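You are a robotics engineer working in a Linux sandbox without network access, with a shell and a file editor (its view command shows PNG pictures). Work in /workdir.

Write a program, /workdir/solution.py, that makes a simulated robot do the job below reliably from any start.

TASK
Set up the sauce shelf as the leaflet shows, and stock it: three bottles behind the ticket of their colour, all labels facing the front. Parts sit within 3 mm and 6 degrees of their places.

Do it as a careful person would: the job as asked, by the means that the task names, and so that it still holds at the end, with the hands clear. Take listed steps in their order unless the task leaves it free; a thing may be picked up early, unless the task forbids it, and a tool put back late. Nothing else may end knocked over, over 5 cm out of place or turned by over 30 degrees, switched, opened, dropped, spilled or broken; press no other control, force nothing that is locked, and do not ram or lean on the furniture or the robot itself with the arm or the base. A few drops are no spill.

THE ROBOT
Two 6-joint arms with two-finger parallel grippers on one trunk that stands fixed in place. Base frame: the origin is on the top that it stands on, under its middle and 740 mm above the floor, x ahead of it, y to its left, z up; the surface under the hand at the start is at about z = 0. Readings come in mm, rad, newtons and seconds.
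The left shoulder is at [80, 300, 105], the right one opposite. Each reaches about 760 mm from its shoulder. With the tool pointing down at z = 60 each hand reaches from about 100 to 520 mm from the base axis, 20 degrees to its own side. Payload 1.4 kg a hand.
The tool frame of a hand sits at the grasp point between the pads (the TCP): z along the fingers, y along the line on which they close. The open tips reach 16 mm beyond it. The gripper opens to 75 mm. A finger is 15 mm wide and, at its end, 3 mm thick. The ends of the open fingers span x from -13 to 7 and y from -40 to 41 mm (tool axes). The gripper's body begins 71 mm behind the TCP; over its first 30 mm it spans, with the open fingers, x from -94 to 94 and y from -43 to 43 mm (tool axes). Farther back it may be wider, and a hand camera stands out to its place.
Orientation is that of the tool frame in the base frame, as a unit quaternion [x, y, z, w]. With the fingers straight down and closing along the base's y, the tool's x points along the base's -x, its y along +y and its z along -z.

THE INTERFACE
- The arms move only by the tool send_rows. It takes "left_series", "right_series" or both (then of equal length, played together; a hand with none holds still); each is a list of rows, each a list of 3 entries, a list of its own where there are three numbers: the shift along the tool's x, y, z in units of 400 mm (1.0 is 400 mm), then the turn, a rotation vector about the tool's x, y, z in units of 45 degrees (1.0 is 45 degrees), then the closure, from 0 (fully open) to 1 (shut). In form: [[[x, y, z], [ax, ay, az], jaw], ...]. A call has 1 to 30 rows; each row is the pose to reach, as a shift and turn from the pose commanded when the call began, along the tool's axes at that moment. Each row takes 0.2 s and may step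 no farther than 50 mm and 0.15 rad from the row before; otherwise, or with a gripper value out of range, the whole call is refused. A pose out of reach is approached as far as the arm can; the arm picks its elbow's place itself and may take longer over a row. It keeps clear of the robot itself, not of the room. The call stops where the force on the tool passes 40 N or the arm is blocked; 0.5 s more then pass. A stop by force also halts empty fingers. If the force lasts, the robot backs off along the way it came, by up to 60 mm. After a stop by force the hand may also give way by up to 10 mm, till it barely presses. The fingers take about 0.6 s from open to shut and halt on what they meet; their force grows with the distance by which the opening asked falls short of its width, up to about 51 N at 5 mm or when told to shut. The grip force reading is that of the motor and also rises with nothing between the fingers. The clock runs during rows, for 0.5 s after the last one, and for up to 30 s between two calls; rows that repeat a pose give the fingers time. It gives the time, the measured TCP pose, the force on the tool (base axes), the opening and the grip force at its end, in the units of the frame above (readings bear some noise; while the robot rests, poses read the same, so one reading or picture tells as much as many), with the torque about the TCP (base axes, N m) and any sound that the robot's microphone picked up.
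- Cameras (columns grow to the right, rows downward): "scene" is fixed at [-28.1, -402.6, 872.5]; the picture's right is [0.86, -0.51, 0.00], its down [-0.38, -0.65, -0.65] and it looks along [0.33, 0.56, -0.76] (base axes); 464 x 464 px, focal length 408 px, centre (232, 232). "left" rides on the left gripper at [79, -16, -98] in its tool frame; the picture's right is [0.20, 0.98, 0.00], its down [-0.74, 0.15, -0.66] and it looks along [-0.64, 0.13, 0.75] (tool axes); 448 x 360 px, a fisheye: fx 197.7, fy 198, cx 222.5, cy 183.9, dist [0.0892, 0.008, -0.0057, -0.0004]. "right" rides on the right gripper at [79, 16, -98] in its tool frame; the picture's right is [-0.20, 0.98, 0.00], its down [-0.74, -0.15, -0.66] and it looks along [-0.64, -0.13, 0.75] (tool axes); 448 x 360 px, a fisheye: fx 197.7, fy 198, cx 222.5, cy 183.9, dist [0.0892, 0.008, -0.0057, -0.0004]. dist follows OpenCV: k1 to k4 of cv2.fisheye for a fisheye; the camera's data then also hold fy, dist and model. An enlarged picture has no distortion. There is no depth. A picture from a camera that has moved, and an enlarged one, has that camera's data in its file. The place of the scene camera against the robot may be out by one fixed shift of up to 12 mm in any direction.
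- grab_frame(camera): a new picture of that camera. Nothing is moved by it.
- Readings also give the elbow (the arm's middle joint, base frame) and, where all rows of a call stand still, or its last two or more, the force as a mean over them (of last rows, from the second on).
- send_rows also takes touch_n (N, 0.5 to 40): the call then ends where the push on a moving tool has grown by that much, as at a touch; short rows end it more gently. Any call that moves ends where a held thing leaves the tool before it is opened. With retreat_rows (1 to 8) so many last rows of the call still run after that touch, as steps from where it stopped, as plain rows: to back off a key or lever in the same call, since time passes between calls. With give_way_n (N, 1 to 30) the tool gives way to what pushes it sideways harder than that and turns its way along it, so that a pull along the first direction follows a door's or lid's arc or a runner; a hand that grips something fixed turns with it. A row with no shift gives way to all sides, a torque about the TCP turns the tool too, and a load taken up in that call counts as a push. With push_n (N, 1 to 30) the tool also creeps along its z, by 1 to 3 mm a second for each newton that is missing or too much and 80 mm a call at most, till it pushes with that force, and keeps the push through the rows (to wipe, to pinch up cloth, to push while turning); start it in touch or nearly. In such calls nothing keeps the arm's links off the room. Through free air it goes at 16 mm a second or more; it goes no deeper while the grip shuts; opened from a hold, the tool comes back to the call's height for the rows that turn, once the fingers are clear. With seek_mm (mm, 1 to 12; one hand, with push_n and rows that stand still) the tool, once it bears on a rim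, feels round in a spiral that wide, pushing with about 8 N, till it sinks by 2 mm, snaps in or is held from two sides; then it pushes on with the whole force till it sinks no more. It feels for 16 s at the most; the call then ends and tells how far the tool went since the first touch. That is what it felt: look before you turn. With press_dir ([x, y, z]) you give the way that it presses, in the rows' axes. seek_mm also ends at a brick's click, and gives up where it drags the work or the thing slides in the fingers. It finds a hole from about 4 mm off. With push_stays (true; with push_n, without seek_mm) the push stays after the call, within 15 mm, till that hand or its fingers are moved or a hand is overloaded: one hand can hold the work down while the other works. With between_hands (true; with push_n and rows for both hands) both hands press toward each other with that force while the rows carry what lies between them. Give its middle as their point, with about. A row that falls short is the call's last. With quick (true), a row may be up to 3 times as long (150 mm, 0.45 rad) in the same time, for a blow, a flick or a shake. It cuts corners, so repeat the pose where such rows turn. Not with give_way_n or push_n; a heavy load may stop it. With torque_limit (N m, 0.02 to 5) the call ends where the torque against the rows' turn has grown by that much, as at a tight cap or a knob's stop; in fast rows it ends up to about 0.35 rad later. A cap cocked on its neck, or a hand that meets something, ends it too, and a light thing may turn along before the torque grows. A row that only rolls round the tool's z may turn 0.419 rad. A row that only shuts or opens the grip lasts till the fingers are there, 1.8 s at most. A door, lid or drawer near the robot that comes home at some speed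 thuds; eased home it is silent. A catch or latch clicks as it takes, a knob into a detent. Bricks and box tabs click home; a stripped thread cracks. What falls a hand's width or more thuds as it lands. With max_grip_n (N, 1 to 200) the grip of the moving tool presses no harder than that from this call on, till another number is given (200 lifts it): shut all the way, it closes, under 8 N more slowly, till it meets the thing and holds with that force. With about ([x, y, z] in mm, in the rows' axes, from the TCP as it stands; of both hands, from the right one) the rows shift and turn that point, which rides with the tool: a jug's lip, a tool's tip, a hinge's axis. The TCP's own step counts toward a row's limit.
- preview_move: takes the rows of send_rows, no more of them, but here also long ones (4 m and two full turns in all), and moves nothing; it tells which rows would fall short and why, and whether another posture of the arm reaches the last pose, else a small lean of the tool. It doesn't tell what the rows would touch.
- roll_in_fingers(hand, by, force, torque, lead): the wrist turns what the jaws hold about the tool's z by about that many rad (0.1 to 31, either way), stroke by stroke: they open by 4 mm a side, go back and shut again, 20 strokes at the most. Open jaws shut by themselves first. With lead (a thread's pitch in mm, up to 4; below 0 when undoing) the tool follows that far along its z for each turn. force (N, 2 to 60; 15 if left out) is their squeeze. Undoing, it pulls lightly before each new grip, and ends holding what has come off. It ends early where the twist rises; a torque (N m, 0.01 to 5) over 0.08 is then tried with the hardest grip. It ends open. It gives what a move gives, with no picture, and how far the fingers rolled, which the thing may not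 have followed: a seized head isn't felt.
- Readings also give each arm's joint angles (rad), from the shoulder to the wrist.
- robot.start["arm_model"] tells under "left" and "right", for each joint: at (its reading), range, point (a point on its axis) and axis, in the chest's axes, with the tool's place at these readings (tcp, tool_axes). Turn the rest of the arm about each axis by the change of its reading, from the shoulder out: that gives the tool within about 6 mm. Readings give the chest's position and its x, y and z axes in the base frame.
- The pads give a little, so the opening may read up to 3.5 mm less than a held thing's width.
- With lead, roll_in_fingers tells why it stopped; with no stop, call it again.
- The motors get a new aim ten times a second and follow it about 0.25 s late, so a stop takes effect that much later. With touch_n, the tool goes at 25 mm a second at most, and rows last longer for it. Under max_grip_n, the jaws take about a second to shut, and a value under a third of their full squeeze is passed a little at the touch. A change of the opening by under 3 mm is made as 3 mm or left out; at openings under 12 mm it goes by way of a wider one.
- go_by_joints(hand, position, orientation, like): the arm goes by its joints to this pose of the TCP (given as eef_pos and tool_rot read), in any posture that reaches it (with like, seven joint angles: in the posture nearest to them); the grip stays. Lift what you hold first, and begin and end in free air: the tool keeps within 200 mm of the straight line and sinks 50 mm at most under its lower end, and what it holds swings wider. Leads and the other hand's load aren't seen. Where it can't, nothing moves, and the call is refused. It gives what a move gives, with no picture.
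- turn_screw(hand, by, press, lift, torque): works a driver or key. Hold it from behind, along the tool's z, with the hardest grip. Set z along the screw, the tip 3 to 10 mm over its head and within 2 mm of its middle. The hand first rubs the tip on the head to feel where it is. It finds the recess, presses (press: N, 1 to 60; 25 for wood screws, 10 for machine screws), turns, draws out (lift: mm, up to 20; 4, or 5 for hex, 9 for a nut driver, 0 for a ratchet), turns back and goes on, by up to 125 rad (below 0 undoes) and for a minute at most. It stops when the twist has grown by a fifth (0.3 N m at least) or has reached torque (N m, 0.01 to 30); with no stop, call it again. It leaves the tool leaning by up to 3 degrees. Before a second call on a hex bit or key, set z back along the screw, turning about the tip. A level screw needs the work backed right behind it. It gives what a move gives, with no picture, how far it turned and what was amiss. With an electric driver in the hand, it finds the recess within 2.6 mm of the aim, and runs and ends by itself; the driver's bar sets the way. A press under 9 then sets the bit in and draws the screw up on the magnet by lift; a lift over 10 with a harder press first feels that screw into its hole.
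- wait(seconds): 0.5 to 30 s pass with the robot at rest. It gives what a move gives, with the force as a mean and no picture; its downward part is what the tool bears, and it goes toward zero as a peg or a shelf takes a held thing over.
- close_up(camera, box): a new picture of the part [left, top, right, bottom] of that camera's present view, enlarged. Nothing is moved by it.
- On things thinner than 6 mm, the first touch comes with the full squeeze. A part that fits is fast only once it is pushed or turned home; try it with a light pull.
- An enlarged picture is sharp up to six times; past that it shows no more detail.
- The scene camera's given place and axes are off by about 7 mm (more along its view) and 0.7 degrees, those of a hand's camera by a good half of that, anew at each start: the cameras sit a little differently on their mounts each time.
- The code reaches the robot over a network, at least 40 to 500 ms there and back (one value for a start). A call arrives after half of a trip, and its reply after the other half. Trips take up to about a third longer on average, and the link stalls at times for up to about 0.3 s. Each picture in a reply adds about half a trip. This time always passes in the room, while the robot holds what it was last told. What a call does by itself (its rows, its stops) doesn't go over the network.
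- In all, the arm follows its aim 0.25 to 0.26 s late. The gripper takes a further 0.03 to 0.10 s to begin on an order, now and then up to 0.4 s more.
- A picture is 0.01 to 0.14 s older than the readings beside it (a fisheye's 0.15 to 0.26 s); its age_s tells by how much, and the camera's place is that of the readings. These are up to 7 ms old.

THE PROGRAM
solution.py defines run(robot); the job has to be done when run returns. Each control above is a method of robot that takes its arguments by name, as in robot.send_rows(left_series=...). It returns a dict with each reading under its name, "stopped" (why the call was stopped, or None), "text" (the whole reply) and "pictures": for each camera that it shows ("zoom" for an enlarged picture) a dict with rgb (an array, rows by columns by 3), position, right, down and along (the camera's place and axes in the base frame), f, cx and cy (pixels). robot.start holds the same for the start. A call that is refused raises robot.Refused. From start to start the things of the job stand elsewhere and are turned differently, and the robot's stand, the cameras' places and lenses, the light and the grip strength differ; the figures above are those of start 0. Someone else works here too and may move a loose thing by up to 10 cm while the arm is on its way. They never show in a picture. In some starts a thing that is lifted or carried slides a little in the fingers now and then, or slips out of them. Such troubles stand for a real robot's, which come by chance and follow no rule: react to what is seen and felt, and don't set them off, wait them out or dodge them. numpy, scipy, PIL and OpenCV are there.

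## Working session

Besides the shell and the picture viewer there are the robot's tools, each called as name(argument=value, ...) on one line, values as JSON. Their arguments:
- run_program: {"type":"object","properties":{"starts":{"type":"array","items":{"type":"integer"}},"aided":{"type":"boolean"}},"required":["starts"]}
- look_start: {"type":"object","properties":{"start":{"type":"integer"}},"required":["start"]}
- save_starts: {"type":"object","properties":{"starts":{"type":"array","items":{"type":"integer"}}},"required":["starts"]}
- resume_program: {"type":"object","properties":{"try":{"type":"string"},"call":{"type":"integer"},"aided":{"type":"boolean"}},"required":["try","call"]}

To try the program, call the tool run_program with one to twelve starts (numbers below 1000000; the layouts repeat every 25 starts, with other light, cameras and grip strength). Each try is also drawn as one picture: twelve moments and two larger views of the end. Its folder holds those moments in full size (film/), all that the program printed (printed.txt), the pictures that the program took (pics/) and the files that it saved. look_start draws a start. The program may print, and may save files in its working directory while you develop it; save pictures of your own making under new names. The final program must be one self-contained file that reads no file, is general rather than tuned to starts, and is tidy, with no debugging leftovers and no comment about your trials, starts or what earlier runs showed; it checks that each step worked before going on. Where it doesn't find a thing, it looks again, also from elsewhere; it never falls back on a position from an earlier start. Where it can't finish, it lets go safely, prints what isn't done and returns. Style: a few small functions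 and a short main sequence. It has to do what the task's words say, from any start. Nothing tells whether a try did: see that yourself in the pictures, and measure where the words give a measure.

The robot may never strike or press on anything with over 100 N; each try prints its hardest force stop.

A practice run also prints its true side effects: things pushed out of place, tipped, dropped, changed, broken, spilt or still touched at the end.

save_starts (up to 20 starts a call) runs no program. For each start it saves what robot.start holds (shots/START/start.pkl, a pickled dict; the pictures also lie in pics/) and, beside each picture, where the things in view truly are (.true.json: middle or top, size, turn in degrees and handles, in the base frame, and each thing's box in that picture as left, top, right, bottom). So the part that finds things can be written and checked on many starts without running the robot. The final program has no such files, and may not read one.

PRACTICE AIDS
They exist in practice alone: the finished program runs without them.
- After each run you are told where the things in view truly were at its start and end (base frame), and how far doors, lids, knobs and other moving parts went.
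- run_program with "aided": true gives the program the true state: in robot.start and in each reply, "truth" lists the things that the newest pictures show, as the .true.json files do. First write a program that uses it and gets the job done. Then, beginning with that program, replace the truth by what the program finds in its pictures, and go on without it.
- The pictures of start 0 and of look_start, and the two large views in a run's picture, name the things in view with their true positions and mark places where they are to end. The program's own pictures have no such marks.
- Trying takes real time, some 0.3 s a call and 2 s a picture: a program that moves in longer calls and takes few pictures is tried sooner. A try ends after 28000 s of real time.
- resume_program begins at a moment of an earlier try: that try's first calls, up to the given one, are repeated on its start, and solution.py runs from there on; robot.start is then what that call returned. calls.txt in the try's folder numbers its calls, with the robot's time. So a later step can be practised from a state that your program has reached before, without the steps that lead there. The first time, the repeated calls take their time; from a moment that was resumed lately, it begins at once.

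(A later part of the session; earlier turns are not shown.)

```bash
cd /workdir && cat src/motion.py src/room.py src/plan.py
```

```text
from room import *

STIFFNESS = np.array([80.0, 80.0, 80.0, 10.0, 10.0, 10.0]) * 1000
PARKED = {"left": np.array([1.0, -0.3, 1.47, 1.42, 0, 0]), "right": np.array([-1.0, -0.3, 1.47, 1.42, 0, 0])}


class Setback(Exception):
    """A step did not work out."""


def load_of(arm):
    return Load(arm.held.shape, arm.held.on_parent) if arm.held else None


def room_of(cell, arm, skip=()):
    return Room(cell, arm, max(arm.gap, arm.opening), load_of(arm), skip)


def commands_for(arm, Q):
    """The commands that bring the soft joints to Q, with what the hand carries."""
    commands = Q - arm.error
    if arm.held:
        middle = arm.held.on_parent @ [*arm.held.shape.boxes[0, :3], 1]
        heights = (fk(arm.side, Q[..., None, :] + 1e-4 * np.eye(7, 6, -1)) @ middle)[..., 2]
        commands = commands + WEIGHTS.get(arm.held.shape.name, 0.0) * (heights[..., 1:] - heights[..., :1]) * 1e4 / STIFFNESS
    return commands


def jump(cell, arm, command):
    T = fk(arm.side, command)
    cell.take(cell.robot.go_by_joints(hand=arm.side, position=T[:3, 3].tolist(), like=joints_to(arm.side, command.tolist()),
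                                      orientation=Rotation.from_matrix(T[:3, :3]).as_quat().tolist()))
    arm.command = command


def play(cell, arm, commands):
    """Sends commanded joint angles as rows."""
    commands = np.clip(commands, LOW + 0.002, HIGH - 0.002)
    for chunk in np.split(commands, range(22, len(commands), 22)):
        steps = [untwist(T) for T in inv(fk(arm.side, arm.command)) @ fk(arm.side, chunk)]
        rows = [[(x[:3] / 400).tolist(), (x[3:] / rad(45)).tolist(), 1 - arm.opening / 75] for x in steps]
        reply = cell.take(cell.robot.send_rows(**{arm.side + "_series": rows}))
        arm.command = chunk[-1]
        if reply["stopped"] or "out of reach" in reply["text"]:
            arm.command = np.clip(arm.read, LOW + 0.002, HIGH - 0.002)
            with contextlib.suppress(cell.robot.Refused):
                jump(cell, arm, arm.command)
            raise Setback(f"the {arm.side} arm stopped short ({reply['stopped'] or 'out of reach'})")


def grip(cell, arm, opening, rows=1):
    arm.opening = float(opening)
    play(cell, arm, [arm.command] * rows)


def follow(cell, arm, path, mm=36.0):
    """Moves through joint positions, so many mm a row, with a soft start and end."""
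    path = [arm.q, *path]
    dense = np.vstack([np.linspace(a, b, 2 + int(way_length(a, b) / 5)) for a, b in zip(path, path[1:])])
    T = fk(arm.side, dense)
    turned = Rotation.from_matrix((inv(T[:-1]) @ T[1:])[:, :3, :3]).magnitude()
    done = np.r_[0, np.cumsum(np.maximum(norm(np.diff(T[:, :3, 3], axis=0)) / mm, turned / 0.115))]
    count = int(done[-1] + 3)
    pace = np.cumsum(np.minimum(np.minimum(np.arange(count), np.arange(count)[::-1]) * 0.35 + 0.3, 1))
    share = np.r_[pace / pace[-1], 1]
    Q = np.array([np.interp(share * done[-1], done, column) for column in dense.T]).T
    strain = arm.command - commands_for(arm, arm.q)
    play(cell, arm, commands_for(arm, Q) + strain * (1 - share[:, None]))


def straight(start, end):
    x = untwist(inv(start) @ end)
    return [start @ twist(x * share) for share in np.linspace(0, 1, 2 + int(norm(x[:3]) / 10))[1:]]


def glide(cell, arm, *poses, mm=14.0):
    """Moves the tool along straight lines."""
    poses = [arm.T, *poses]
    Q, margin = arm.ik(np.array([T for a, b in zip(poses, poses[1:]) for T in straight(a, b)]))
    if margin.min() < -0.03:
        raise Setback(f"a pose is out of the {arm.side} arm's reach")
    follow(cell, arm, Q, mm)


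def nudge(cell, arm, T, mm=6.0):
    """Moves a short way to T, leaning on the joints' friction as hard as it has taken so far."""
    goal = arm.ik(T)[0]
    free = commands_for(arm, goal)
    command = free + np.clip(arm.command + goal - arm.q - free, -0.035, 0.035)
    play(cell, arm, np.linspace(arm.command, command, 2 + int(way_length(arm.command, command) / mm))[1:])


def settle(cell, arm, T, points=((0, 0, 0), (50, 0, 0)), within=1.0, tries=3):
    """Nudges until these points of the tool are where they are at pose T."""
    for _ in range(tries):
        if (norm(carry(T, points) - carry(arm.T, points)) > within).any():
            nudge(cell, arm, T)


def travel(cell, arm, q, skip=()):
    path = route(room_of(cell, arm, skip), arm.q, q, cell.rng)
    if path is None:
        raise Setback(f"no free way for the {arm.side} arm")
    follow(cell, arm, path)


def park(cell, arm):
    if abs(arm.read - PARKED[arm.side]).max() > 0.06:
        travel(cell, arm, PARKED[arm.side] + arm.error)


def rise(cell, arm):
    """Takes the arm from where it starts up and back, before anything is known of the bench."""
    pan, start = arm.read[0], fk(arm.side, arm.read)[:3, 3]
    jump(cell, arm, ik(arm.side, pose(start + [0, 0, 45], tool_axes(pan, 0.15)))[0])
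    glide(cell, arm, pose(start + [0, 0, 145], tool_axes(pan, 0.65)), mm=30)
    follow(cell, arm, [np.r_[pan, PARKED[arm.side][1:]]])


def viewpoints(cell, arm, point, distance, liking):
    """Free joint positions from which the hand's camera sees a point, the best first."""
    pan = np.arctan2(*(point - BASE[arm.side])[1::-1])
    Q = cell.rng.uniform([pan - 0.9, -1.0, 0.6, 0.2, -0.9, -1.9], [pan + 0.9, 1.2, 2.7, 1.45, 0.9, 1.9], (30000, 6))
    Q = Q[((Q - arm.error > LOW + 0.06) & (Q - arm.error < HIGH - 0.06)).all(1)]
    T = arm.fk(Q)
    eyes = (T @ arm.camera.on_parent)[:, :3, 3]
    rays, far = point - eyes, norm(point - eyes)
    facing = (T[:, :3, :3] @ [-0.35, 0, 0.937] * rays).sum(1) / far
    score = 10 * facing - abs(far - distance) / 120 + liking(Q, rays / far[:, None])
    Q = Q[np.argsort(-score + 9 * (facing < 0.9))[:400]]
    return Q[room_of(cell, arm)(Q) > 12]


def look_from(cell, arm, point, distance=260, liking=lambda Q, rays: -rays[:, 2]):
    """Takes the hand to where its camera sees the point well."""
    park(cell, cell.other(arm))
    for q in viewpoints(cell, arm, np.asarray(point, float), distance, liking)[:4]:
        path = route(room_of(cell, arm), arm.q, q, cell.rng, (250,))
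        if path is not None:
            follow(cell, arm, path)
            return True
    return False
from label import *

# For each sphere of an arm: the room that it needs, and how much any further room counts.
SIZES = np.diff([0, *GROUPS, GROUPS[-1] + LINKS[-1][2]])
NEED, WORTH = np.repeat([[2, 2, 8, 10, 8, 14, 14, 12, 12], [1, 1, 1, 1, 1, 6, 2, 1, 1]], SIZES, 1)
FAR, APART = 25.0, 34.0
SWING = np.array([400.0, 400.0, 350.0, 220.0, 180.0, 120.0])
RAISED = ((-0.3, 1.47, 1.42), (0.0, 1.15, 1.45), (0.25, 0.95, 1.45), (-0.2, 1.15, 1.45), (-0.6, 1.9, 1.45), (-0.65, 2.25, 1.4))
Load = namedtuple("Load", "shape in_hand")


def from_boxes(local, half, radius):
    """How far points, given from the middles of boxes, lie from them."""
    out = abs(local) - half
    side = norm(np.maximum(out[..., :2] + radius[..., None], 0)) - radius
    return np.hypot(np.maximum(side, 0), np.maximum(out[..., 2], 0))


def distances(points, T, boxes):
    """How far points lie from the nearest of the boxes at pose T."""
    return from_boxes(carry(inv(T), points)[..., None, :] - boxes[:, :3], boxes[:, 3:6], boxes[:, 6]).min(-1)


def from_segment(points, a, b):
    along = (b - a)[..., None, :]
    points = points - a[..., None, :]
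    share = np.clip((points * along).sum(-1) / (along * along).sum(-1), 0, 1)
    return norm(points - share[..., None] * along)


def outline(shape):
    points = shape.edges[:, :3]
    return points[np.unique(np.round(points / 16), axis=0, return_index=True)[1]]


def arm_boxes(arm, q):
    """An arm as an obstacle to the other one."""
    centres, radii = arm.balls(q, arm.opening)
    keep = np.r_[0:GROUPS[1]:5, GROUPS[1]:len(radii)]
    radii = radii[keep] + np.where(keep < GROUPS[1], 14, APART)
    return np.eye(4), np.c_[centres[keep], radii, radii, 0.85 * radii, radii]


class Room:
    """Tells how much room an arm has to spare in the cell as it is now."""

    def __init__(self, cell, arm, gap, load=None, skip=(), other_at=None):
        self.arm, self.gap, self.load = arm, gap, load
        self.points = carry(load.in_hand, outline(load.shape)) if load else np.zeros((0, 3))
        other = cell.other(arm)
        solids = [(t.T, t.shape.boxes) for t in cell.things if t not in skip and t is not arm.held]
        solids += [*cell.bounds.values(), arm_boxes(other, other.q if other_at is None else other_at)]
        self.axes = np.vstack([np.tile(T[:3, :3], (len(boxes), 1, 1)) for T, boxes in solids])
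        self.middle = np.vstack([carry(T, boxes[:, :3]) for T, boxes in solids])
        self.size = np.vstack([boxes[:, 3:] for _, boxes in solids])
        self.reach = (abs(self.axes) @ self.size[:, :3, None])[..., 0] + FAR

    def __call__(self, Q):
        return np.concatenate([np.zeros(0)] + [self.spare(Q[i:i + 40]) for i in range(0, len(Q), 40)])

    def spare(self, Q):
        centres, radii = self.arm.balls(Q, self.gap)
        centres = np.concatenate([centres, carry(self.arm.fk(Q), self.points)], 1)
        radii, worth = np.pad(radii + NEED, (0, len(self.points))), np.r_[WORTH, np.ones(len(self.points))]
        room = np.minimum(centres[..., 2] - radii, FAR)
        low, high = centres.min(0) - radii[:, None], centres.max(0) + radii[:, None]
        ball, solid = (abs((low + high)[:, None] / 2 - self.middle) < (high - low)[:, None] / 2 + self.reach).all(2).nonzero()
        if len(ball):
            local = (centres[:, ball].swapaxes(0, 1) - self.middle[solid, None]) @ self.axes[solid]
            far = from_boxes(local, self.size[solid, None, :3], self.size[solid, 3:]) - radii[ball, None]
            balls_near, first = np.unique(ball, return_index=True)
            room[:, balls_near] = np.minimum(room[:, balls_near], np.minimum.reduceat(far, first).T)
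        own, hand = chain(self.arm.side, Q)[1], np.r_[:GROUPS[4], len(NEED):len(radii)]
        for a, b, radius in ((own[:, 0] * [1, 1, 0], own[:, 0], 50), (own[:, 0], own[:, 1], 45)):
            room[:, hand] = np.minimum(room[:, hand], from_segment(centres[:, hand], a, b) - radii[hand] - radius)
        return (room * worth).min(1)


def way_length(a, b):
    return norm((a - b) * SWING)


def route(room, start, end, rng, efforts=(250, 500, 1000)):
    """Joint positions that lead from start to end with room to spare, or None."""
    arm, ends = room.arm, np.array([start, end])
    at_ends = np.minimum(room(ends) - 1.5, 4.0)

    def free(Q):
        fits = room(Q) >= np.minimum((at_ends + 0.15 * way_length(Q[:, None], ends)).min(1), 18.0)
        if room.load:
            upright = (arm.fk(np.vstack([ends, Q])) @ room.load.in_hand)[:, 2, 2]
            fits &= upright[2:] > min(0.75, upright[:2].min() - 0.1)
        return fits

    def joined(a, b):
        Q = np.linspace(a, b, int(way_length(a, b) / 10) + 2)
        return free(Q[1::5]).all() and free(Q).all()

    if joined(start, end):
        return [end]
    first = arm.fk(start)
    line = [first @ twist(untwist(inv(first) @ arm.fk(end)) * share) for share in np.linspace(0, 1, 7)]
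    line = arm.ik(np.array([raised(T, height) for T in line for height in (0, 40, 90)]))[0]
    over = [np.r_[q[0], posture + arm.error[1:4], q[4:]] for q in np.linspace(start, end, 4) for posture in RAISED]
    for count in efforts:
        along = np.clip(rng.uniform(-0.5, 1.5, (count, 1)), 0, 1)
        noise = rng.normal([0, -0.7, -0.1, 0.2, 0, 0], 0.8, (count, 6)) * rng.uniform(0.04, 0.5, (count, 1))
        nodes = np.clip(start + along * (end - start) + noise, LOW + 0.06 + arm.error, HIGH - 0.06 + arm.error)
        nodes = np.vstack([line, over, nodes])
        nodes = nodes[(arm.ik(arm.fk(nodes))[1] > 0.03) & (abs(arm.ik(arm.fk(nodes))[0] - nodes) < 0.01).all(1)]
        nodes = np.vstack([ends, nodes[free(nodes)][:20 + count // 4]])
        cost, known = way_length(nodes[:, None], nodes) + 40, set()
        for _ in range(count):
            before = dijkstra(csr_matrix(cost), indices=0, return_predecessors=True)[1]
            if before[1] < 0:
                break
            path = [1]
            while path[0]:
                path.insert(0, before[path[0]])
            for i, j in zip(path, path[1:]):
                if (i, j) not in known and not joined(nodes[i], nodes[j]):
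                    cost[i, j] = cost[j, i] = 0
                    for k in (i, j):
                        cost[k] *= 1.02 ** (k > 1)
                    break
                known.add((i, j))
            else:
                return list(nodes[path[1:]])
    return None
from survey import *

# A place is a pose on a parent (None is the bench). Grasps are poses of the tool on a thing, each with
# the width between the pads and the poses that the tool can back off to. A way is a list of poses
# that lead into a place, in its axes. A hold is a grasp at one place, and a leg joins two holds.
Place = namedtuple("Place", "parent local")
Grasp = namedtuple("Grasp", "tool width exits merit")
Hold = namedtuple("Hold", "ease arm grasp place outside way")
Leg = namedtuple("Leg", "pick put")


def kind(thing):
    return thing.shape.name.split()[-1]


def is_round(shape):
    return shape.boxes[0, 6] > 0


def opening_for(thing, grasp, letting_go):
    return grasp.width + (7.0 if letting_go else 15.0) + 10 * (thing.shape is BOARD)


def feet_of(thing):
    """The points with which a thing first meets its place."""
    boxes = thing.shape.boxes
    boxes = boxes[boxes[:, 2] - boxes[:, 5] < (boxes[:, 2] - boxes[:, 5]).min() + 1]
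    return np.vstack([boxes[:, :3] + boxes[:, 3:6] * (side, 0, -1) for side in (-1, 1)])


def depth_at(thing, place):
    """How deep a thing sits in what it stands on."""
    if kind(thing) == "header" and place.parent:
        return POCKET if place.parent.shape is BOARD else RACK_TOP - place.local[2, 3]
    return -feet_of(thing)[0, 2]


def place_of(thing):
    return Place(thing.parent, thing.on_parent)


def pose_of(place):
    return place.parent.T @ place.local if place.parent else place.local


def trial_grasps(shape):
    """Rows of x, z, heading, lean, width and merit."""
    if is_round(shape):
        return [(0, 113, heading, lean, 2 * CAP_RADIUS, 1 - abs(lean - 25) / 300)
                for heading in range(0, 360, 10) for lean in (-30, -20, -10, 0, 10, 20, 30, 35, 40, 45, 50, 60)]
    half, thick, top = shape.boxes[0, 3:6] * [1, 2, 2]
    depths = {"header": (1, 6, 14, 26), "board": (12, 30, 55, 85, 110, 130)}.get(shape.name, (7,))
    by_faces = [(x * half, top - depth, heading, lean, thick, 1 - 0.3 * abs(x) - abs(lean - 15) / 400)
                for x in (-0.88, -0.6, -0.3, 0, 0.3, 0.6, 0.88) if abs(x) * half < half - 10
                for depth in depths for heading in (0, 180) for lean in range(-50, 101, 10)]
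    by_edges = [(0, top - depth, heading, lean, 2 * half, 0.4 + depth / 100)
                for depth in (0, 6) for heading in (-90, 90) for lean in (-10, 0, 10, 20)]
    return by_faces + by_edges * ("ticket" in shape.name)


def exit_along(shape, tool, direction):
    """Where the open hand is clear of a thing after moving that way, if it is not in its own way."""
    poses = pose(np.outer(np.arange(0.0, 125, 10), direction)) @ tool
    hand = np.vstack([PALM, BRACKET * [1, 0, 1, 1]])
    free = (distances(carry(poses, hand[:, :3]), np.eye(4), shape.boxes) - hand[:, 3]).min(1) > 8
    clear = distances(carry(poses, FINGER[:, :3] * [1, 0, 1]), np.eye(4), shape.boxes).min(1) > 10
    clear[:3] = False
    return poses[clear.argmax()] if clear.any() and free[:clear.argmax() + 1].all() else None


def grasps_for(shape):
    """The grasps in which the pads lie well on a thing and the rest of the hand is clear of it."""
    grasps = []
    for x, z, heading, lean, width, merit in trial_grasps(shape):
        tool = pose((x, 0, z), tool_axes(rad(heading), rad(lean)))
        exits = [exit_along(shape, tool, direction) for direction in (-tool[:3, 2], UP, (np.sign(x), 0, 0.2))]
        exits = [T for T in exits if T is not None]
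        if exits and distances(at(tool, (0, 0, 8))[None], np.eye(4), shape.boxes) < 1:
            grasps.append(Grasp(tool, width, np.array((exits * 3)[:3]), merit))
    return grasps


GRASPS = {shape.name: grasps_for(shape) for shape in (DIVIDER, FENCE, BOARD, HEADER, *TICKETS.values(), *BOTTLES.values())}


def load_room(cell, thing, poses):
    """How far a thing at each of these poses stays from the others."""
    points = carry(poses, outline(thing.shape))
    solids = [(t.T, t.shape.boxes) for t in cell.things if t is not thing] + list(cell.bounds.values())
    return np.min([distances(points, T, boxes).min(-1) for T, boxes in solids
                   if (abs(carry(inv(T), poses[:, :3, 3])[:, None] - boxes[:, :3]) < boxes[:, 3:6] + 220).all(2).any()]
                  + [np.full(len(poses), 99.0)], 0)


def ways_to(cell, thing, place):
    """The ways into or out of a place that the thing fits through, each with its merit."""
    depth, parent = depth_at(thing, place), place.parent.shape.name if place.parent else None
    aside = {"board": 14, "fence": -10, "ticket": -5, "header": -16}.get(kind(thing), 0) * np.sign(place.local[0, 0])
    if is_round(thing.shape) and parent:
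        ways = [(1 - ahead / 900, [(0, -ahead, 52), (0, -ahead, 7), (0, 0, 5)], 0) for ahead in (0, 8, 45, 95)]
    elif is_round(thing.shape):
        ways = [(1.0, [(0, 0, 128)], 0), (0.9, [(0, 0, 12)], 0)]
    elif parent is None:
        return [(1.0, np.array([np.eye(4)] * 2))]
    else:
        aside *= parent != "rack"
        ways = [(merit, [(0, aside, depth + up), (0, 0, depth + 4)], 0) for merit, up in ((1.0, 50), (0.98, 24), (0.9, 9))]
        tilts = (-4.5, -2, 2, 4.5) if parent == "rack" else (-2, 2)
        ways += [(0.8 - abs(tilt) / 9, [(0, 0, depth + 10), (0, 0, depth + 3)], tilt) for tilt in tilts if depth > 20]
    foot = pose((0, 0, feet_of(thing)[0, 2]))
    ways = [(merit, foot @ pose([*shifts, (0, 0, 0)], turn(0, rad(tilt + np.sign(tilt) * np.linspace(8, 0, len(shifts) + 1)))) @ inv(foot))
            for merit, shifts, tilt in ways]
    return [(merit, way) for merit, way in ways if load_room(cell, thing, pose_of(place) @ way[:-1]).min() > 1.0]


def reach_ease(arm, tools, exact=True):
    return ramp(arm.ik(tools)[1], *((-0.02, 0.14) if exact else (-0.02, 0.06)))


def holds_at(cell, thing, place, arm, grasps, letting_go, other_at=None):
    """For each grasp, how easily the hand gets at a thing in a place and moves it in or out."""
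    T, ways, holds = pose_of(place), ways_to(cell, thing, place), []
    for _, alike in itertools.groupby(grasps, lambda grasp: grasp.width):
        alike = list(alike)
        tools, exits = np.array([g.tool for g in alike]), np.array([g.exits for g in alike]).swapaxes(0, 1)
        room = Room(cell, arm, opening_for(thing, alike[0], letting_go), skip=[thing],
                    other_at=PARKED[cell.other(arm).side] if other_at is None else other_at)
        best = [Hold(0.0, arm, grasp, place, None, None) for grasp in alike]

        def ease_of(poses, so_far, exact):
            ease = np.minimum(so_far, reach_ease(arm, T @ poses, exact))
            ease[ease > 0] = np.minimum(ease[ease > 0], ramp(room(arm.ik(T @ poses[ease > 0])[0]), -2.0, 4.0))
            return ease

        for merit, way in ways:
            ease = np.array([merit * hold.grasp.merit > hold.ease for hold in best], float)
            for i, step in enumerate(way[::-1]):
                ease = ease_of(step @ tools, ease, i <= letting_go)
            outside = way[-1] @ exits
            outside[..., :3, :3] = way[0, :3, :3] @ exits[..., :3, :3]
            outs = np.array([ease_of(poses, ease, False) * (1 - 0.02 * i) for i, poses in enumerate(outside)])
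            best = [max(hold, Hold(merit * hold.grasp.merit * outs[out, i], arm, hold.grasp, place, outside[out, i], way),
                        key=lambda hold: hold.ease) for i, (hold, out) in enumerate(zip(best, outs.argmax(0)))]
        holds += best
    return holds


def joints_at(hold, step):
    return hold.arm.ik(pose_of(hold.place) @ hold.way[step] @ hold.grasp.tool)[0]


def worth(legs):
    """How promising a plan is: every hold should be easy, and the ways few and short."""
    ease = np.prod([hold.ease for leg in legs for hold in leg]) * 0.7 ** (len(legs) - 1)
    return ease and ease * (1 - sum(way_length(*(joints_at(hold, 0) for hold in leg)) for leg in legs) / 9000)


def has_route(cell, thing, leg):
    """Whether the arm can get from where the thing has been lifted to where it starts down."""
    arm, grasp = leg.pick.arm, leg.pick.grasp
    room = Room(cell, arm, grasp.width, Load(thing.shape, inv(grasp.tool)), [thing], PARKED[cell.other(arm).side])
    return route(room, *(joints_at(hold, 0) for hold in leg), cell.rng, (250,)) is not None


def some_of(cell, holds, count):
    """A varied choice among the better holds."""
    eases = np.array([hold.ease for hold in holds])
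    return [holds[i] for i in sorted(np.argsort(-eases * cell.rng.uniform(0, 1, len(holds)) ** 2)[:count]) if eases[i] > 0]


def best_at(cell, thing, place, holds, letting_go, other_at=None, luck=0.1):
    """The best of these holds' grasps for another place: the hold there and the hold that it came from."""
    pairs = [pair for arm, own in ((arm, [h for h in holds if h.arm is arm]) for arm in cell.arms.values())
             for pair in zip(holds_at(cell, thing, place, arm, [h.grasp for h in own], letting_go, other_at), own)]
    return max(pairs, key=lambda pair: pair[0].ease * pair[1].ease * cell.rng.uniform(1 - luck, 1))


def halfway_places(cell, thing):
    """Where a grasp could be changed: the bench for a bottle, a free slot for a ticket, else the air."""
    if kind(thing) == "ticket":
        slots = [(cell.holder, x, 0, HOLDER_TOP) for x in IN_HOLDER] + [(cell.deck, x, TICKET_Y, DECK_TOP) for x in LANES.values()]
        return [Place(parent, flat(x, y, yaw, z)) for parent, x, y, z in slots for yaw in (0, np.pi)
                if all(norm(at(parent.T, (x, y, z)) - t.T[:3, 3]) > 20 for t in cell.named("ticket") if t is not thing)]
    if is_round(thing.shape):
        spots = np.array([*itertools.product(np.arange(130, 520, 30.0), np.arange(-330, 560, 30.0), [0]), thing.T[:3, 3] * [1, 1, 0]])
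        spots, tilts = spots[~taken_by(cell, 45, thing)(spots)], [0]
    else:
        spots, tilts = np.array(list(itertools.product((230, 300, 370), (-120, -40, 40, 120), (130, 170, 220)))), (-25, 0, 25)
    turns = (turn(2, rad(np.arange(0, 360, 15)))[:, None] @ turn(1, rad(tilts))).reshape(-1, 3, 3)
    return [Place(None, T) for T in pose(spots[:, None], turns).reshape(-1, 4, 4)]


def relays(cell, thing, picks, puts):
    """Pairs of legs with a change of grasp between them."""
    picks, puts, places, found = some_of(cell, picks, 40), some_of(cell, puts, 40), halfway_places(cell, thing), []
    poses, in_air = np.array([pose_of(place) for place in places]), kind(thing) not in ("bottle", "ticket")
    promise = np.prod([np.max([h.ease * h.grasp.merit * reach_ease(h.arm, poses @ h.grasp.tool)
                               * reach_ease(h.arm, raised(poses @ h.grasp.tool, 50), False) for h in holds], 0)
                       for holds in (picks, puts)], 0)
    order = np.argsort(-promise * (cell.rng.uniform(0.8, 1, len(poses)) - norm(poses[:, :2, 3] - thing.T[:2, 3]) / 3000))[:1200]
    if in_air:
        order = order[load_room(cell, thing, poses[order]) > 35]
    for i in order[:70]:
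        put, pick = best_at(cell, thing, places[i], picks, True, luck=0.8 if in_air else 0.1)
        if put.ease:
            onward = best_at(cell, thing, places[i], puts, False, joints_at(put, -1) if in_air else None)
            if in_air and onward[0].ease:
                put, _ = best_at(cell, thing, places[i], [pick], True, joints_at(onward[0], -1))
            found.append([Leg(pick, put), Leg(*onward)])
        if sum(worth(legs) > 0.45 * promise.max() for legs in found) > 3:
            break
    return found


def first_with_route(cell, thing, options, least=0.0):
    options = sorted((legs for legs in options if worth(legs) > least), key=worth, reverse=True)
    return next((legs for legs in options[:3] + options[3::6][:4] if all(has_route(cell, thing, leg) for leg in legs)), [])


def plan(cell, thing, places, may_relay=True):
    """The legs that bring a thing to one of the places; none if no way is found."""
    grasps, arms = GRASPS[thing.shape.name], list(cell.arms.values())
    picks = {arm: holds_at(cell, thing, place_of(thing), arm, grasps, False) for arm in arms}
    puts = {arm: [hold for place in places for hold in holds_at(cell, thing, place, arm, grasps, True)] for arm in arms}
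    legs = first_with_route(cell, thing, [[Leg(*holds)] for arm in arms for holds in zip(picks[arm] * len(places), puts[arm])])
    if kind(thing) in ("bottle", "ticket"):
        sides = [(sum(picks.values(), []), sum(puts.values(), []))]
    else:
        sides = [(picks[arm], puts[cell.other(arm)]) for arm in arms]
    for these, those in sides * may_relay:
        least = worth(legs) if legs else 0.0
        if 0.55 * max(hold.ease for hold in these) * max(hold.ease for hold in those) > least:
            legs = first_with_route(cell, thing, relays(cell, thing, these, those), least) or legs
    return legs
```

```bash
cd /workdir && cat src/survey.py src/label.py
```

```text
from motion import *

ALL_YAWS = rad(np.arange(0, 360, 5))


def fixed(*boxes):
    return np.eye(4), np.array(boxes)


def corners_of(thing):
    return carry(thing.T, outline(thing.shape))


def middle_of(thing):
    return at(thing.T, thing.shape.boxes[0, :3])


def nearest_arm(cell, point):
    return min(cell.arms.values(), key=lambda arm: norm(point - BASE[arm.side]))


def taken_by(cell, margin, but=None):
    """A test of which points of the bench lie near the robot, the leaflet or a known thing."""
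    solids = [(t.T, t.shape.boxes) for t in cell.things if t.parent is None and t is not but] + [cell.bounds["leaflet"]]

    def taken(points):
        near = [distances(points + [0, 0, 10], *solid) < margin for solid in solids]
        return np.any(near + [norm(points - base) < 80 for base in BASE.values()] + [points[:, 0] < 70], 0)
    return taken


def sweep(cell):
    """Raises both arms and pans them over the bench; returns the pictures."""
    for arm in cell.arms.values():
        rise(cell, arm)
    pictures = []
    for arm in (cell.arms["right"], cell.arms["left"]):
        follow(cell, cell.other(arm), [PARKED[cell.other(arm).side]])
        for share in (-0.9, -0.2, 0.4, 1.0):
            follow(cell, arm, [PARKED[arm.side] * [share, 1, 1, 1, 1, 1]])
            pictures.append(cell.snap(arm.side))
            if arm.side == "left" and share in (-0.9, 1.0):
                pictures.append(cell.snap("scene"))
    return pictures


def redraw(cell, pictures):
    """Brings the places that pictures were taken from up to date with the belief."""
    for picture in pictures:
        arm = picture.camera.parent
        hand = arm.fk(picture.read + cell.belief.x[arm.offset]) if arm else np.eye(4)
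        picture.T = hand @ picture.camera.on_parent


def best_turn(cell, picture, thing, T, turns, sigma):
    """Tries the thing at T in several turns, and takes the one whose edges fit the picture."""
    shares = []
    for yaw in turns:
        thing.put(None, T @ flat(0, 0, yaw), sigma)
        match = cell.match(picture, thing, whole=True)
        shares.append(match.share * (match.count > 40))
    thing.put(None, T @ flat(0, 0, turns[np.argmax(shares)]), sigma)
    return cell.locate(picture, thing, whole=True)


def find_block(cell, pictures, thing, turns, sigma, middle=(300, 150), span=560):
    """Finds the deck, the rack or the ticket holder by its colours, and makes sure by a close look."""
    for _, T in likely_places(pictures, cell.spots_of(thing), middle, span, ALL_YAWS, 6, 3, 90, taken_by(cell, 12, thing)):
        thing.put(None, T, sigma)
        arm = nearest_arm(cell, T[:3, 3])
        for distance in (260, 320):
            if look_from(cell, arm, middle_of(thing), distance):
                pictures.append(cell.snap(arm.side))
                if best_turn(cell, pictures[-1], thing, T, turns, sigma):
                    return
    raise Setback(f"the {thing.shape.name} was not found")


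def calibrate(cell, arm, pictures, things):
    """Learns the arm's joint errors and camera mount from views of the deck with the wrist bent each way."""
    for wrist in ((0.0, 0.0), (0.5, 1.2), (-0.5, 1.2), (-0.5, -1.2), (0.5, -1.2), (0.0, 0.0)):
        if look_from(cell, arm, middle_of(cell.deck), 280, lambda Q, rays: -rays[:, 2] - abs(Q[:, 4:] - wrist).sum(1)):
            pictures.append(cell.snap(arm.side))
            for thing in things:
                cell.locate(pictures[-1], thing, whole=True, count=100)


def find_leaflet(cell, pictures):
    """Finds the leaflet, which tells where the room ends."""
    middle = cell.deck.T[:2, 3] + [200, 0]
    (_, T), = likely_places(pictures, LEAFLET.spots, middle, 200, rad(np.arange(-120, -59, 3)), 6)
    stand = LEAFLET.boxes + [0, -8, 0, 5, 0, 0, 0]
    beside = LEAFLET.boxes + [850, 0, 0, 280, 0, 0, 0]
    cell.bounds["leaflet"] = T, stand
    cell.bounds["next leaflet"] = flat(max(T[0, 3], 530), T[1, 3], -np.pi / 2), beside
    cell.bounds["back wall"] = fixed(box((T[0, 3] + 160, -900, 0), (1400, 1400, 900)))


def find_side_wall(cell, pictures):
    """Finds where the bench ends beyond the rack."""
    least = at(cell.rack.T, (0, IN_RACK["board"], 0))[1] + 160
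    points = np.array([[(x, least + y, 0) for y in range(-40, 200, 5)] for x in range(0, 500, 20)])
    views = [sample(p.colours()[BENCH] * p.clear, p.see(points)) > 0.5 for p in pictures if p.name == "left"]
    beyond = 5 * np.percentile(np.cumprod(views, 2).sum(2).max(0), 80) - 50
    cell.bounds["side wall"] = fixed(box((-600, least + max(beyond, 0), 0), (1400, 1400, 900)))


def away(cell, shape):
    """A thing that is yet to be found."""
    return cell.add(shape, None, flat(0, 0, 0, -900), np.zeros(6))


def find_fixtures(cell, pictures):
    cell.bounds["mast"] = fixed(box((-65, -50, 0), (50, 50, 700), 50))
    cell.bounds["unseen"] = fixed(box((170, -900, 0), (900, 900, 130)), box((60, -200, 0), (200, 220, 130)))
    cell.bounds["leaflet"] = fixed(box((500, -900, 0), (900, 900, 260)))
    cell.deck, cell.rack, cell.holder = (away(cell, shape) for shape in (DECK, RACK, HOLDER))
    for y in IN_RACK["divider"]:
        cell.add(DIVIDER, cell.rack, flat(0, y, 0, RACK_TOP), SEATED)
    for shape, z in ((FENCE, RACK_TOP), (HEADER, 5.0), (BOARD, RACK_TOP)):
        cell.add(shape, cell.rack, flat(0, IN_RACK[shape.name], 0, z), SEATED)
    for x in IN_HOLDER:
        cell.add(ANY_TICKET, cell.holder, flat(x, 0, 0, HOLDER_TOP), SEATED)
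    (_, T), = likely_places(pictures, cell.spots_of(cell.rack), (300, 200), 560, ALL_YAWS, 8)
    cell.rack.put(None, T, on_bench(15, 4))
    cell.bounds["side wall"] = fixed(box((-600, at(T, (0, IN_RACK["board"], 0))[1] + 165, 0), (1400, 1400, 900)))
    cell.bounds["rack"] = T, np.array([box((-110, 95, 0), (110, 125, 185))])
    find_block(cell, pictures, cell.deck, rad([0, 90, 180, 270]), spread((15, 15, 0), (0, 0, 4)))
    find_leaflet(cell, pictures)
    calibrate(cell, cell.arms["left"], pictures, [cell.deck])
    redraw(cell, pictures)
    find_block(cell, pictures, cell.rack, [0.0, np.pi], on_bench(10, 3))
    del cell.bounds["rack"]
    calibrate(cell, cell.arms["right"], pictures, [cell.deck, cell.rack])
    cell.locate(cell.snap("scene"), cell.deck)
    redraw(cell, pictures)
    find_leaflet(cell, pictures)
    find_side_wall(cell, pictures)
    find_block(cell, pictures, cell.holder, [0.0], on_bench(6, 3))


def inspect(cell, picture, thing, whole=False, share=0.6):
    """Locates a thing in an enlarged part of the picture, which is returned if the thing is there."""
    zoom = cell.zoom(picture.name, np.vstack([corners_of(t) for t in (cell.family(thing) if whole else [thing])]))
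    if not cell.locate(zoom, thing, whole, share):
        return None
    if thing.shape.name in PAPER_AND_INK:
        read_label(cell, zoom, thing)
    picture.T = zoom.T
    return zoom


def colour_at(picture, thing, points):
    """Whether a thing is green, yellow or black at these points."""
    r, g, b = np.median(sample(picture.balanced(), picture.see(carry(thing.T, points))), 0) + 0.03
    return "yellow" if b < 0.6 * min(r, g) else "green" if r < 0.72 * g else "black"


def read_tickets(cell, pictures):
    """Finds out each ticket's colour, and turns its frame so that the print is on its front."""
    arm, across = nearest_arm(cell, middle_of(cell.holder)), cell.holder.T[:3, 1]
    band, face = TICKETS["green"].spots[:, :3], np.array(spots(0, 1, (-18, -10, -4, 6, 18), [0], (6, 14, 20)))[:, :3]
    for side in np.array([1, 1, -1, 1]) * np.sign(across[0]):
        if not look_from(cell, arm, middle_of(cell.holder), 240, lambda Q, rays: 2 * side * rays @ across):
            continue
        pictures.append(cell.snap(arm.side))
        zoom, tickets = inspect(cell, pictures[-1], cell.holder, whole=True), cell.named("ticket")
        names = [colour_at(zoom, ticket, band) for ticket in tickets] if zoom else []
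        if set(names) == set(TICKETS):
            for ticket, name in zip(tickets, names):
                colours = sample(zoom.balanced(), zoom.see(carry(ticket.T, face)))
                printed = np.ptp(np.percentile(np.log(colours[:, 2] / colours[:, 1].clip(0.02) + 0.1), (15, 85))) > 0.5
                turned = printed == (at(inv(ticket.T), zoom.T[:3, 3])[1] > 0)
                ticket.shape = TICKETS[name]
                ticket.put(cell.holder, ticket.local @ flat(0, 0, np.pi * turned), SEATED)
            return
    raise Setback("the tickets could not be told apart")


def in_sight(cell, point, eyes, thing):
    """From which of the eyes the other things leave a point of a thing in view."""
    others = [t for t in cell.things if t is not thing and norm(t.T[:2, 3] - point[:2]) < 260]
    return ~np.any([behind(eyes, point, t.T, t.shape.boxes, 5.0) for t in others] + [eyes[:, 2] < 0], 0)


def confirm_bottle(cell, picture, bottle):
    """Keeps a bottle that may be there if a close look shows its cap, else forgets it."""
    zoom = inspect(cell, picture, bottle, share=0.68)
    twice = any(norm(other.T[:2, 3] - bottle.T[:2, 3]) < 48 for other in cell.named("bottle") if other is not bottle)
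    if zoom and not twice:
        bottle.shape = BOTTLES[colour_at(zoom, bottle, BOTTLES["green"].spots[:9, :3])]
    else:
        cell.remove(bottle)


def well_seen(cell, picture, bottle):
    around = {t: inv(bottle.T) @ t.T for t in cell.things}
    C = inv(picture.T) @ bottle.T
    return norm(at(C, (0, 0, 110))) < 300 and len(edges_in_view(picture, [bottle], C, around)) > 56


def overlook(cell, pictures, aims):
    for aim in aims:
        arm = nearest_arm(cell, np.r_[aim, 0] - [0, 60, 0])
        if look_from(cell, arm, (*aim, 100), 230):
            pictures.append(cell.snap(arm.side))


def find_bottles(cell, pictures, middle, span):
    """Looks for the bottles that are missing, by their caps."""
    for attempt in range(4):
        redraw(cell, pictures)
        taken, maybe = taken_by(cell, 20), []
        for shape in BOTTLES.values():
            missing = 3 - len(cell.named(shape.name))
            if missing > 0:
                places = likely_places(pictures, shape.spots, middle, span, [0.0], 3, missing + attempt // 2, 45, taken)
                maybe += [cell.add(shape, None, T, on_bench(6, 1)) for _, T in places]
        while maybe:
            first, side = max(maybe, key=lambda b: b.T[1, 3]), turn(2, (0, 1, -1, 0.5)[attempt])[:, 0]
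            point = at(first.T, (0, 0, 90))
            arm = nearest_arm(cell, point - [0, 80, 0])
            look_from(cell, arm, point, 220, lambda Q, rays: rays @ side - 3 * abs(rays[:, 2] + 0.75))
            pictures.append(cell.snap(arm.side))
            for bottle in [b for b in maybe if b is first or well_seen(cell, pictures[-1], b)]:
                maybe.remove(bottle)
                confirm_bottle(cell, pictures[-1], bottle)


def map_clutter(cell, pictures):
    """Marks what else stands on the bench, in place of the cover over all that was unseen."""
    xs, ys = np.arange(90, 700, 15.0), np.arange(-600, 780, 15.0)
    points, views, bare = np.array(list(itertools.product(xs, ys, [0.0]))), 0.0, 0.0
    for picture in pictures:
        eye, uv = picture.T[:3, 3], picture.see(points)
        seen = picture.shows(uv) * ramp(eye[2] / norm(eye - points), 0.35, 0.9)
        for thing in cell.things:
            seen[seen > 0] *= ~behind(points[seen > 0], eye, thing.T, thing.shape.boxes, 8.0)
        r, g, b = np.moveaxis(np.log(sample(picture.balanced(), uv) + 0.02), -1, 0)
        views, bare = views + seen, bare + seen * (abs(r - g + 0.28) < 0.2) * (abs(b - g + 0.195) < 0.155)
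    clutter = np.where(views > 0.5, (bare < 0.45 * views) & ~taken_by(cell, 22)(points), ~taken_by(cell, 90)(points))
    clutter = cv2.morphologyEx(np.uint8(clutter.reshape(len(xs), -1)), cv2.MORPH_OPEN, np.ones((3, 3)))
    runs = [(x, np.flatnonzero(np.diff(np.r_[0, row, 0])).reshape(-1, 2)) for x, row in zip(xs, clutter)]
    cell.bounds["unseen"] = fixed(box((800, 0, 0), (810, 10, 10)),
                                  *(box((x - 10, ys[a] - 10, 0), (x + 10, ys[b - 1] + 10, 110)) for x, ends in runs for a, b in ends))


def survey(cell):
    """Finds all that the job needs, and learns how the arms truly stand."""
    pictures = sweep(cell)
    find_fixtures(cell, pictures)
    read_tickets(cell, pictures)
    y = cell.deck.T[1, 3]
    overlook(cell, pictures, [(300, y - 180), (330, y - 330), (480, y - 280)])
    find_bottles(cell, pictures, (380, y - 150), 420)
    redraw(cell, pictures)
    map_clutter(cell, pictures)
from body import *

LABEL_ANGLES, LABEL_HEIGHTS = np.arange(-180.0, 180), np.arange(12, 76, 0.5)
PAPER_AND_INK = {"green bottle": ((0.1, 0.45, 0.18), (0.7, 0.75, 0.65)),
                 "yellow bottle": ((0.75, 0.6, 0.07), (0.15, 0.12, 0.05)),
                 "black bottle": ((0.12, 0.15, 0.14), (0.75, 0.7, 0.5))}


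def label_print(name):
    """The side of a bottle, unrolled: patches of (from, to) degrees, (from, to) height and colour."""
    paper, ink = np.array(PAPER_AND_INK[name])
    letters = [(a - 4, a + 4, 47.5, 55, 0.55) for a in (-43, -34, -24, -13, 2.2, 12.3, 22.5, 33.5, 44)]
    inked = [(-103, 103, 18.2, 69.6, 0), (-103, 103, 66.5, 67.5, 1), (-103, 103, 20.5, 21.5, 1), (-98, -74, 27, 62, 0.08),
             (-33, 33, 59, 62.5, 0.55), (-29, 29, 27.5, 33.5, 0.8), (-33, 33, 23, 25, 0.4), *letters]
    patches = [(*place, paper + share * (ink - paper)) for *place, share in inked]
    patches += [(-16, 6, 38.5, 43, (0.7, 0.13, 0.08)), (6, 18, 40, 43, (0.7, 0.13, 0.08)),
                (64.5, 99.5, 28.4, 48.8, 0.75), (66.5, 97, 33, 47.3, 0.4)]
    image = np.zeros((len(LABEL_HEIGHTS), len(LABEL_ANGLES), 3)) + (0.28, 0.15, 0.13)
    for a, b, low, high, colour in patches:
        image[np.ix_((LABEL_HEIGHTS >= low) & (LABEL_HEIGHTS < high), (LABEL_ANGLES >= a) & (LABEL_ANGLES < b))] = colour
    return image


def relief(image, weight):
    """Colours without the shading round the bottle."""
    image = np.log(cv2.GaussianBlur(image, (0, 0), 1.2) + 0.12)
    return image - (image * weight[..., None]).sum(0) / (weight.sum(0)[:, None] + 1e-6)


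def unrolled(cell, picture, bottle):
    """The bottle's side as the picture shows it: its points, colours and how well each is seen."""
    normals = np.c_[np.sin(rad(LABEL_ANGLES)), -np.cos(rad(LABEL_ANGLES)), 0 * LABEL_ANGLES]
    points = 25 * normals + LABEL_HEIGHTS[:, None, None] * UP
    C = inv(picture.T) @ bottle.T
    eye, uv = inv(C)[:3, 3], picture.project(carry(C, points))
    weight = ramp(((eye - points) * normals).sum(2) / norm(eye - points), 0.15, 0.5) * picture.shows(uv)
    for other in cell.things:
        if other is not bottle and norm(other.T[:3, 3] - bottle.T[:3, 3]) < 300:
            seen = weight > 0
            weight[seen] *= ~behind(points[seen], eye, inv(bottle.T) @ other.T, other.shape.boxes, 2.0)
    return points, sample(picture.balanced(), uv), weight


def round_about(a, b):
    """Sums of products of two unrolled sides, for each turn of the second."""
    return np.fft.irfft(np.fft.rfft(a, axis=1) * np.conj(np.fft.rfft(b, axis=1)), axis=1)


def match_label(cell, picture, bottle):
    """The label's best fit: its score, its lead over other turns, its turn, its rise and where it is seen."""
    points, colours, weight = unrolled(cell, picture, bottle)
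    if weight.sum() < 1500:
        return 0.0, 0.0, 0.0, 0.0, None
    seen, printed = relief(colours, weight), relief(label_print(bottle.shape.name), np.ones(weight.shape))
    rises, scores = np.arange(-10, 11), []
    for rise in rises:
        wanted = np.roll(printed, rise, 0)
        power = round_about(weight, (wanted ** 2).sum(2)).sum(0)
        scores.append(round_about(seen * weight[..., None], wanted).sum((0, 2)) / np.sqrt(power + 0.002 * weight.sum()))
    scores = np.array(scores) / np.sqrt((seen ** 2 * weight[..., None]).sum() + 1e-6)
    rise, shift = np.unravel_index(scores.argmax(), scores.shape)
    around = np.roll(scores.max(0), -shift)
    on_label = weight * np.roll(abs(LABEL_ANGLES) < 106, shift)
    middle = (points * on_label[..., None]).sum((0, 1)) / (on_label.sum() + 1e-6)
    return around[0], around[0] - around[20:-20].max(), wrap(rad(shift)), rises[rise] / 2, middle


def read_label(cell, picture, bottle):
    """Learns from a picture which way a bottle's label faces; tells whether it could be read."""
    score, lead, turned, rise, middle = match_label(cell, picture, bottle)
    if score < 0.58 or lead < 0.03:
        return False
    if abs(turned) > rad(5) or not bottle.labelled:
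        cell.belief.fade(bottle.part, 1.0, [0, 0, 0, 0, 0, 3.0])
    C = inv(picture.T) @ bottle.T @ flat(0, 0, turned, rise)
    J = pixel_motion(picture, C, carry(flat(0, 0, -turned), [middle]))[1][0]
    J /= 0.6 * norm(J[:, :3]).mean()
    cell.belief.update(picture.camera, bottle, C, J.T @ J, np.zeros(6))
    picture.T, bottle.labelled = picture.camera.T, True
    return True
```

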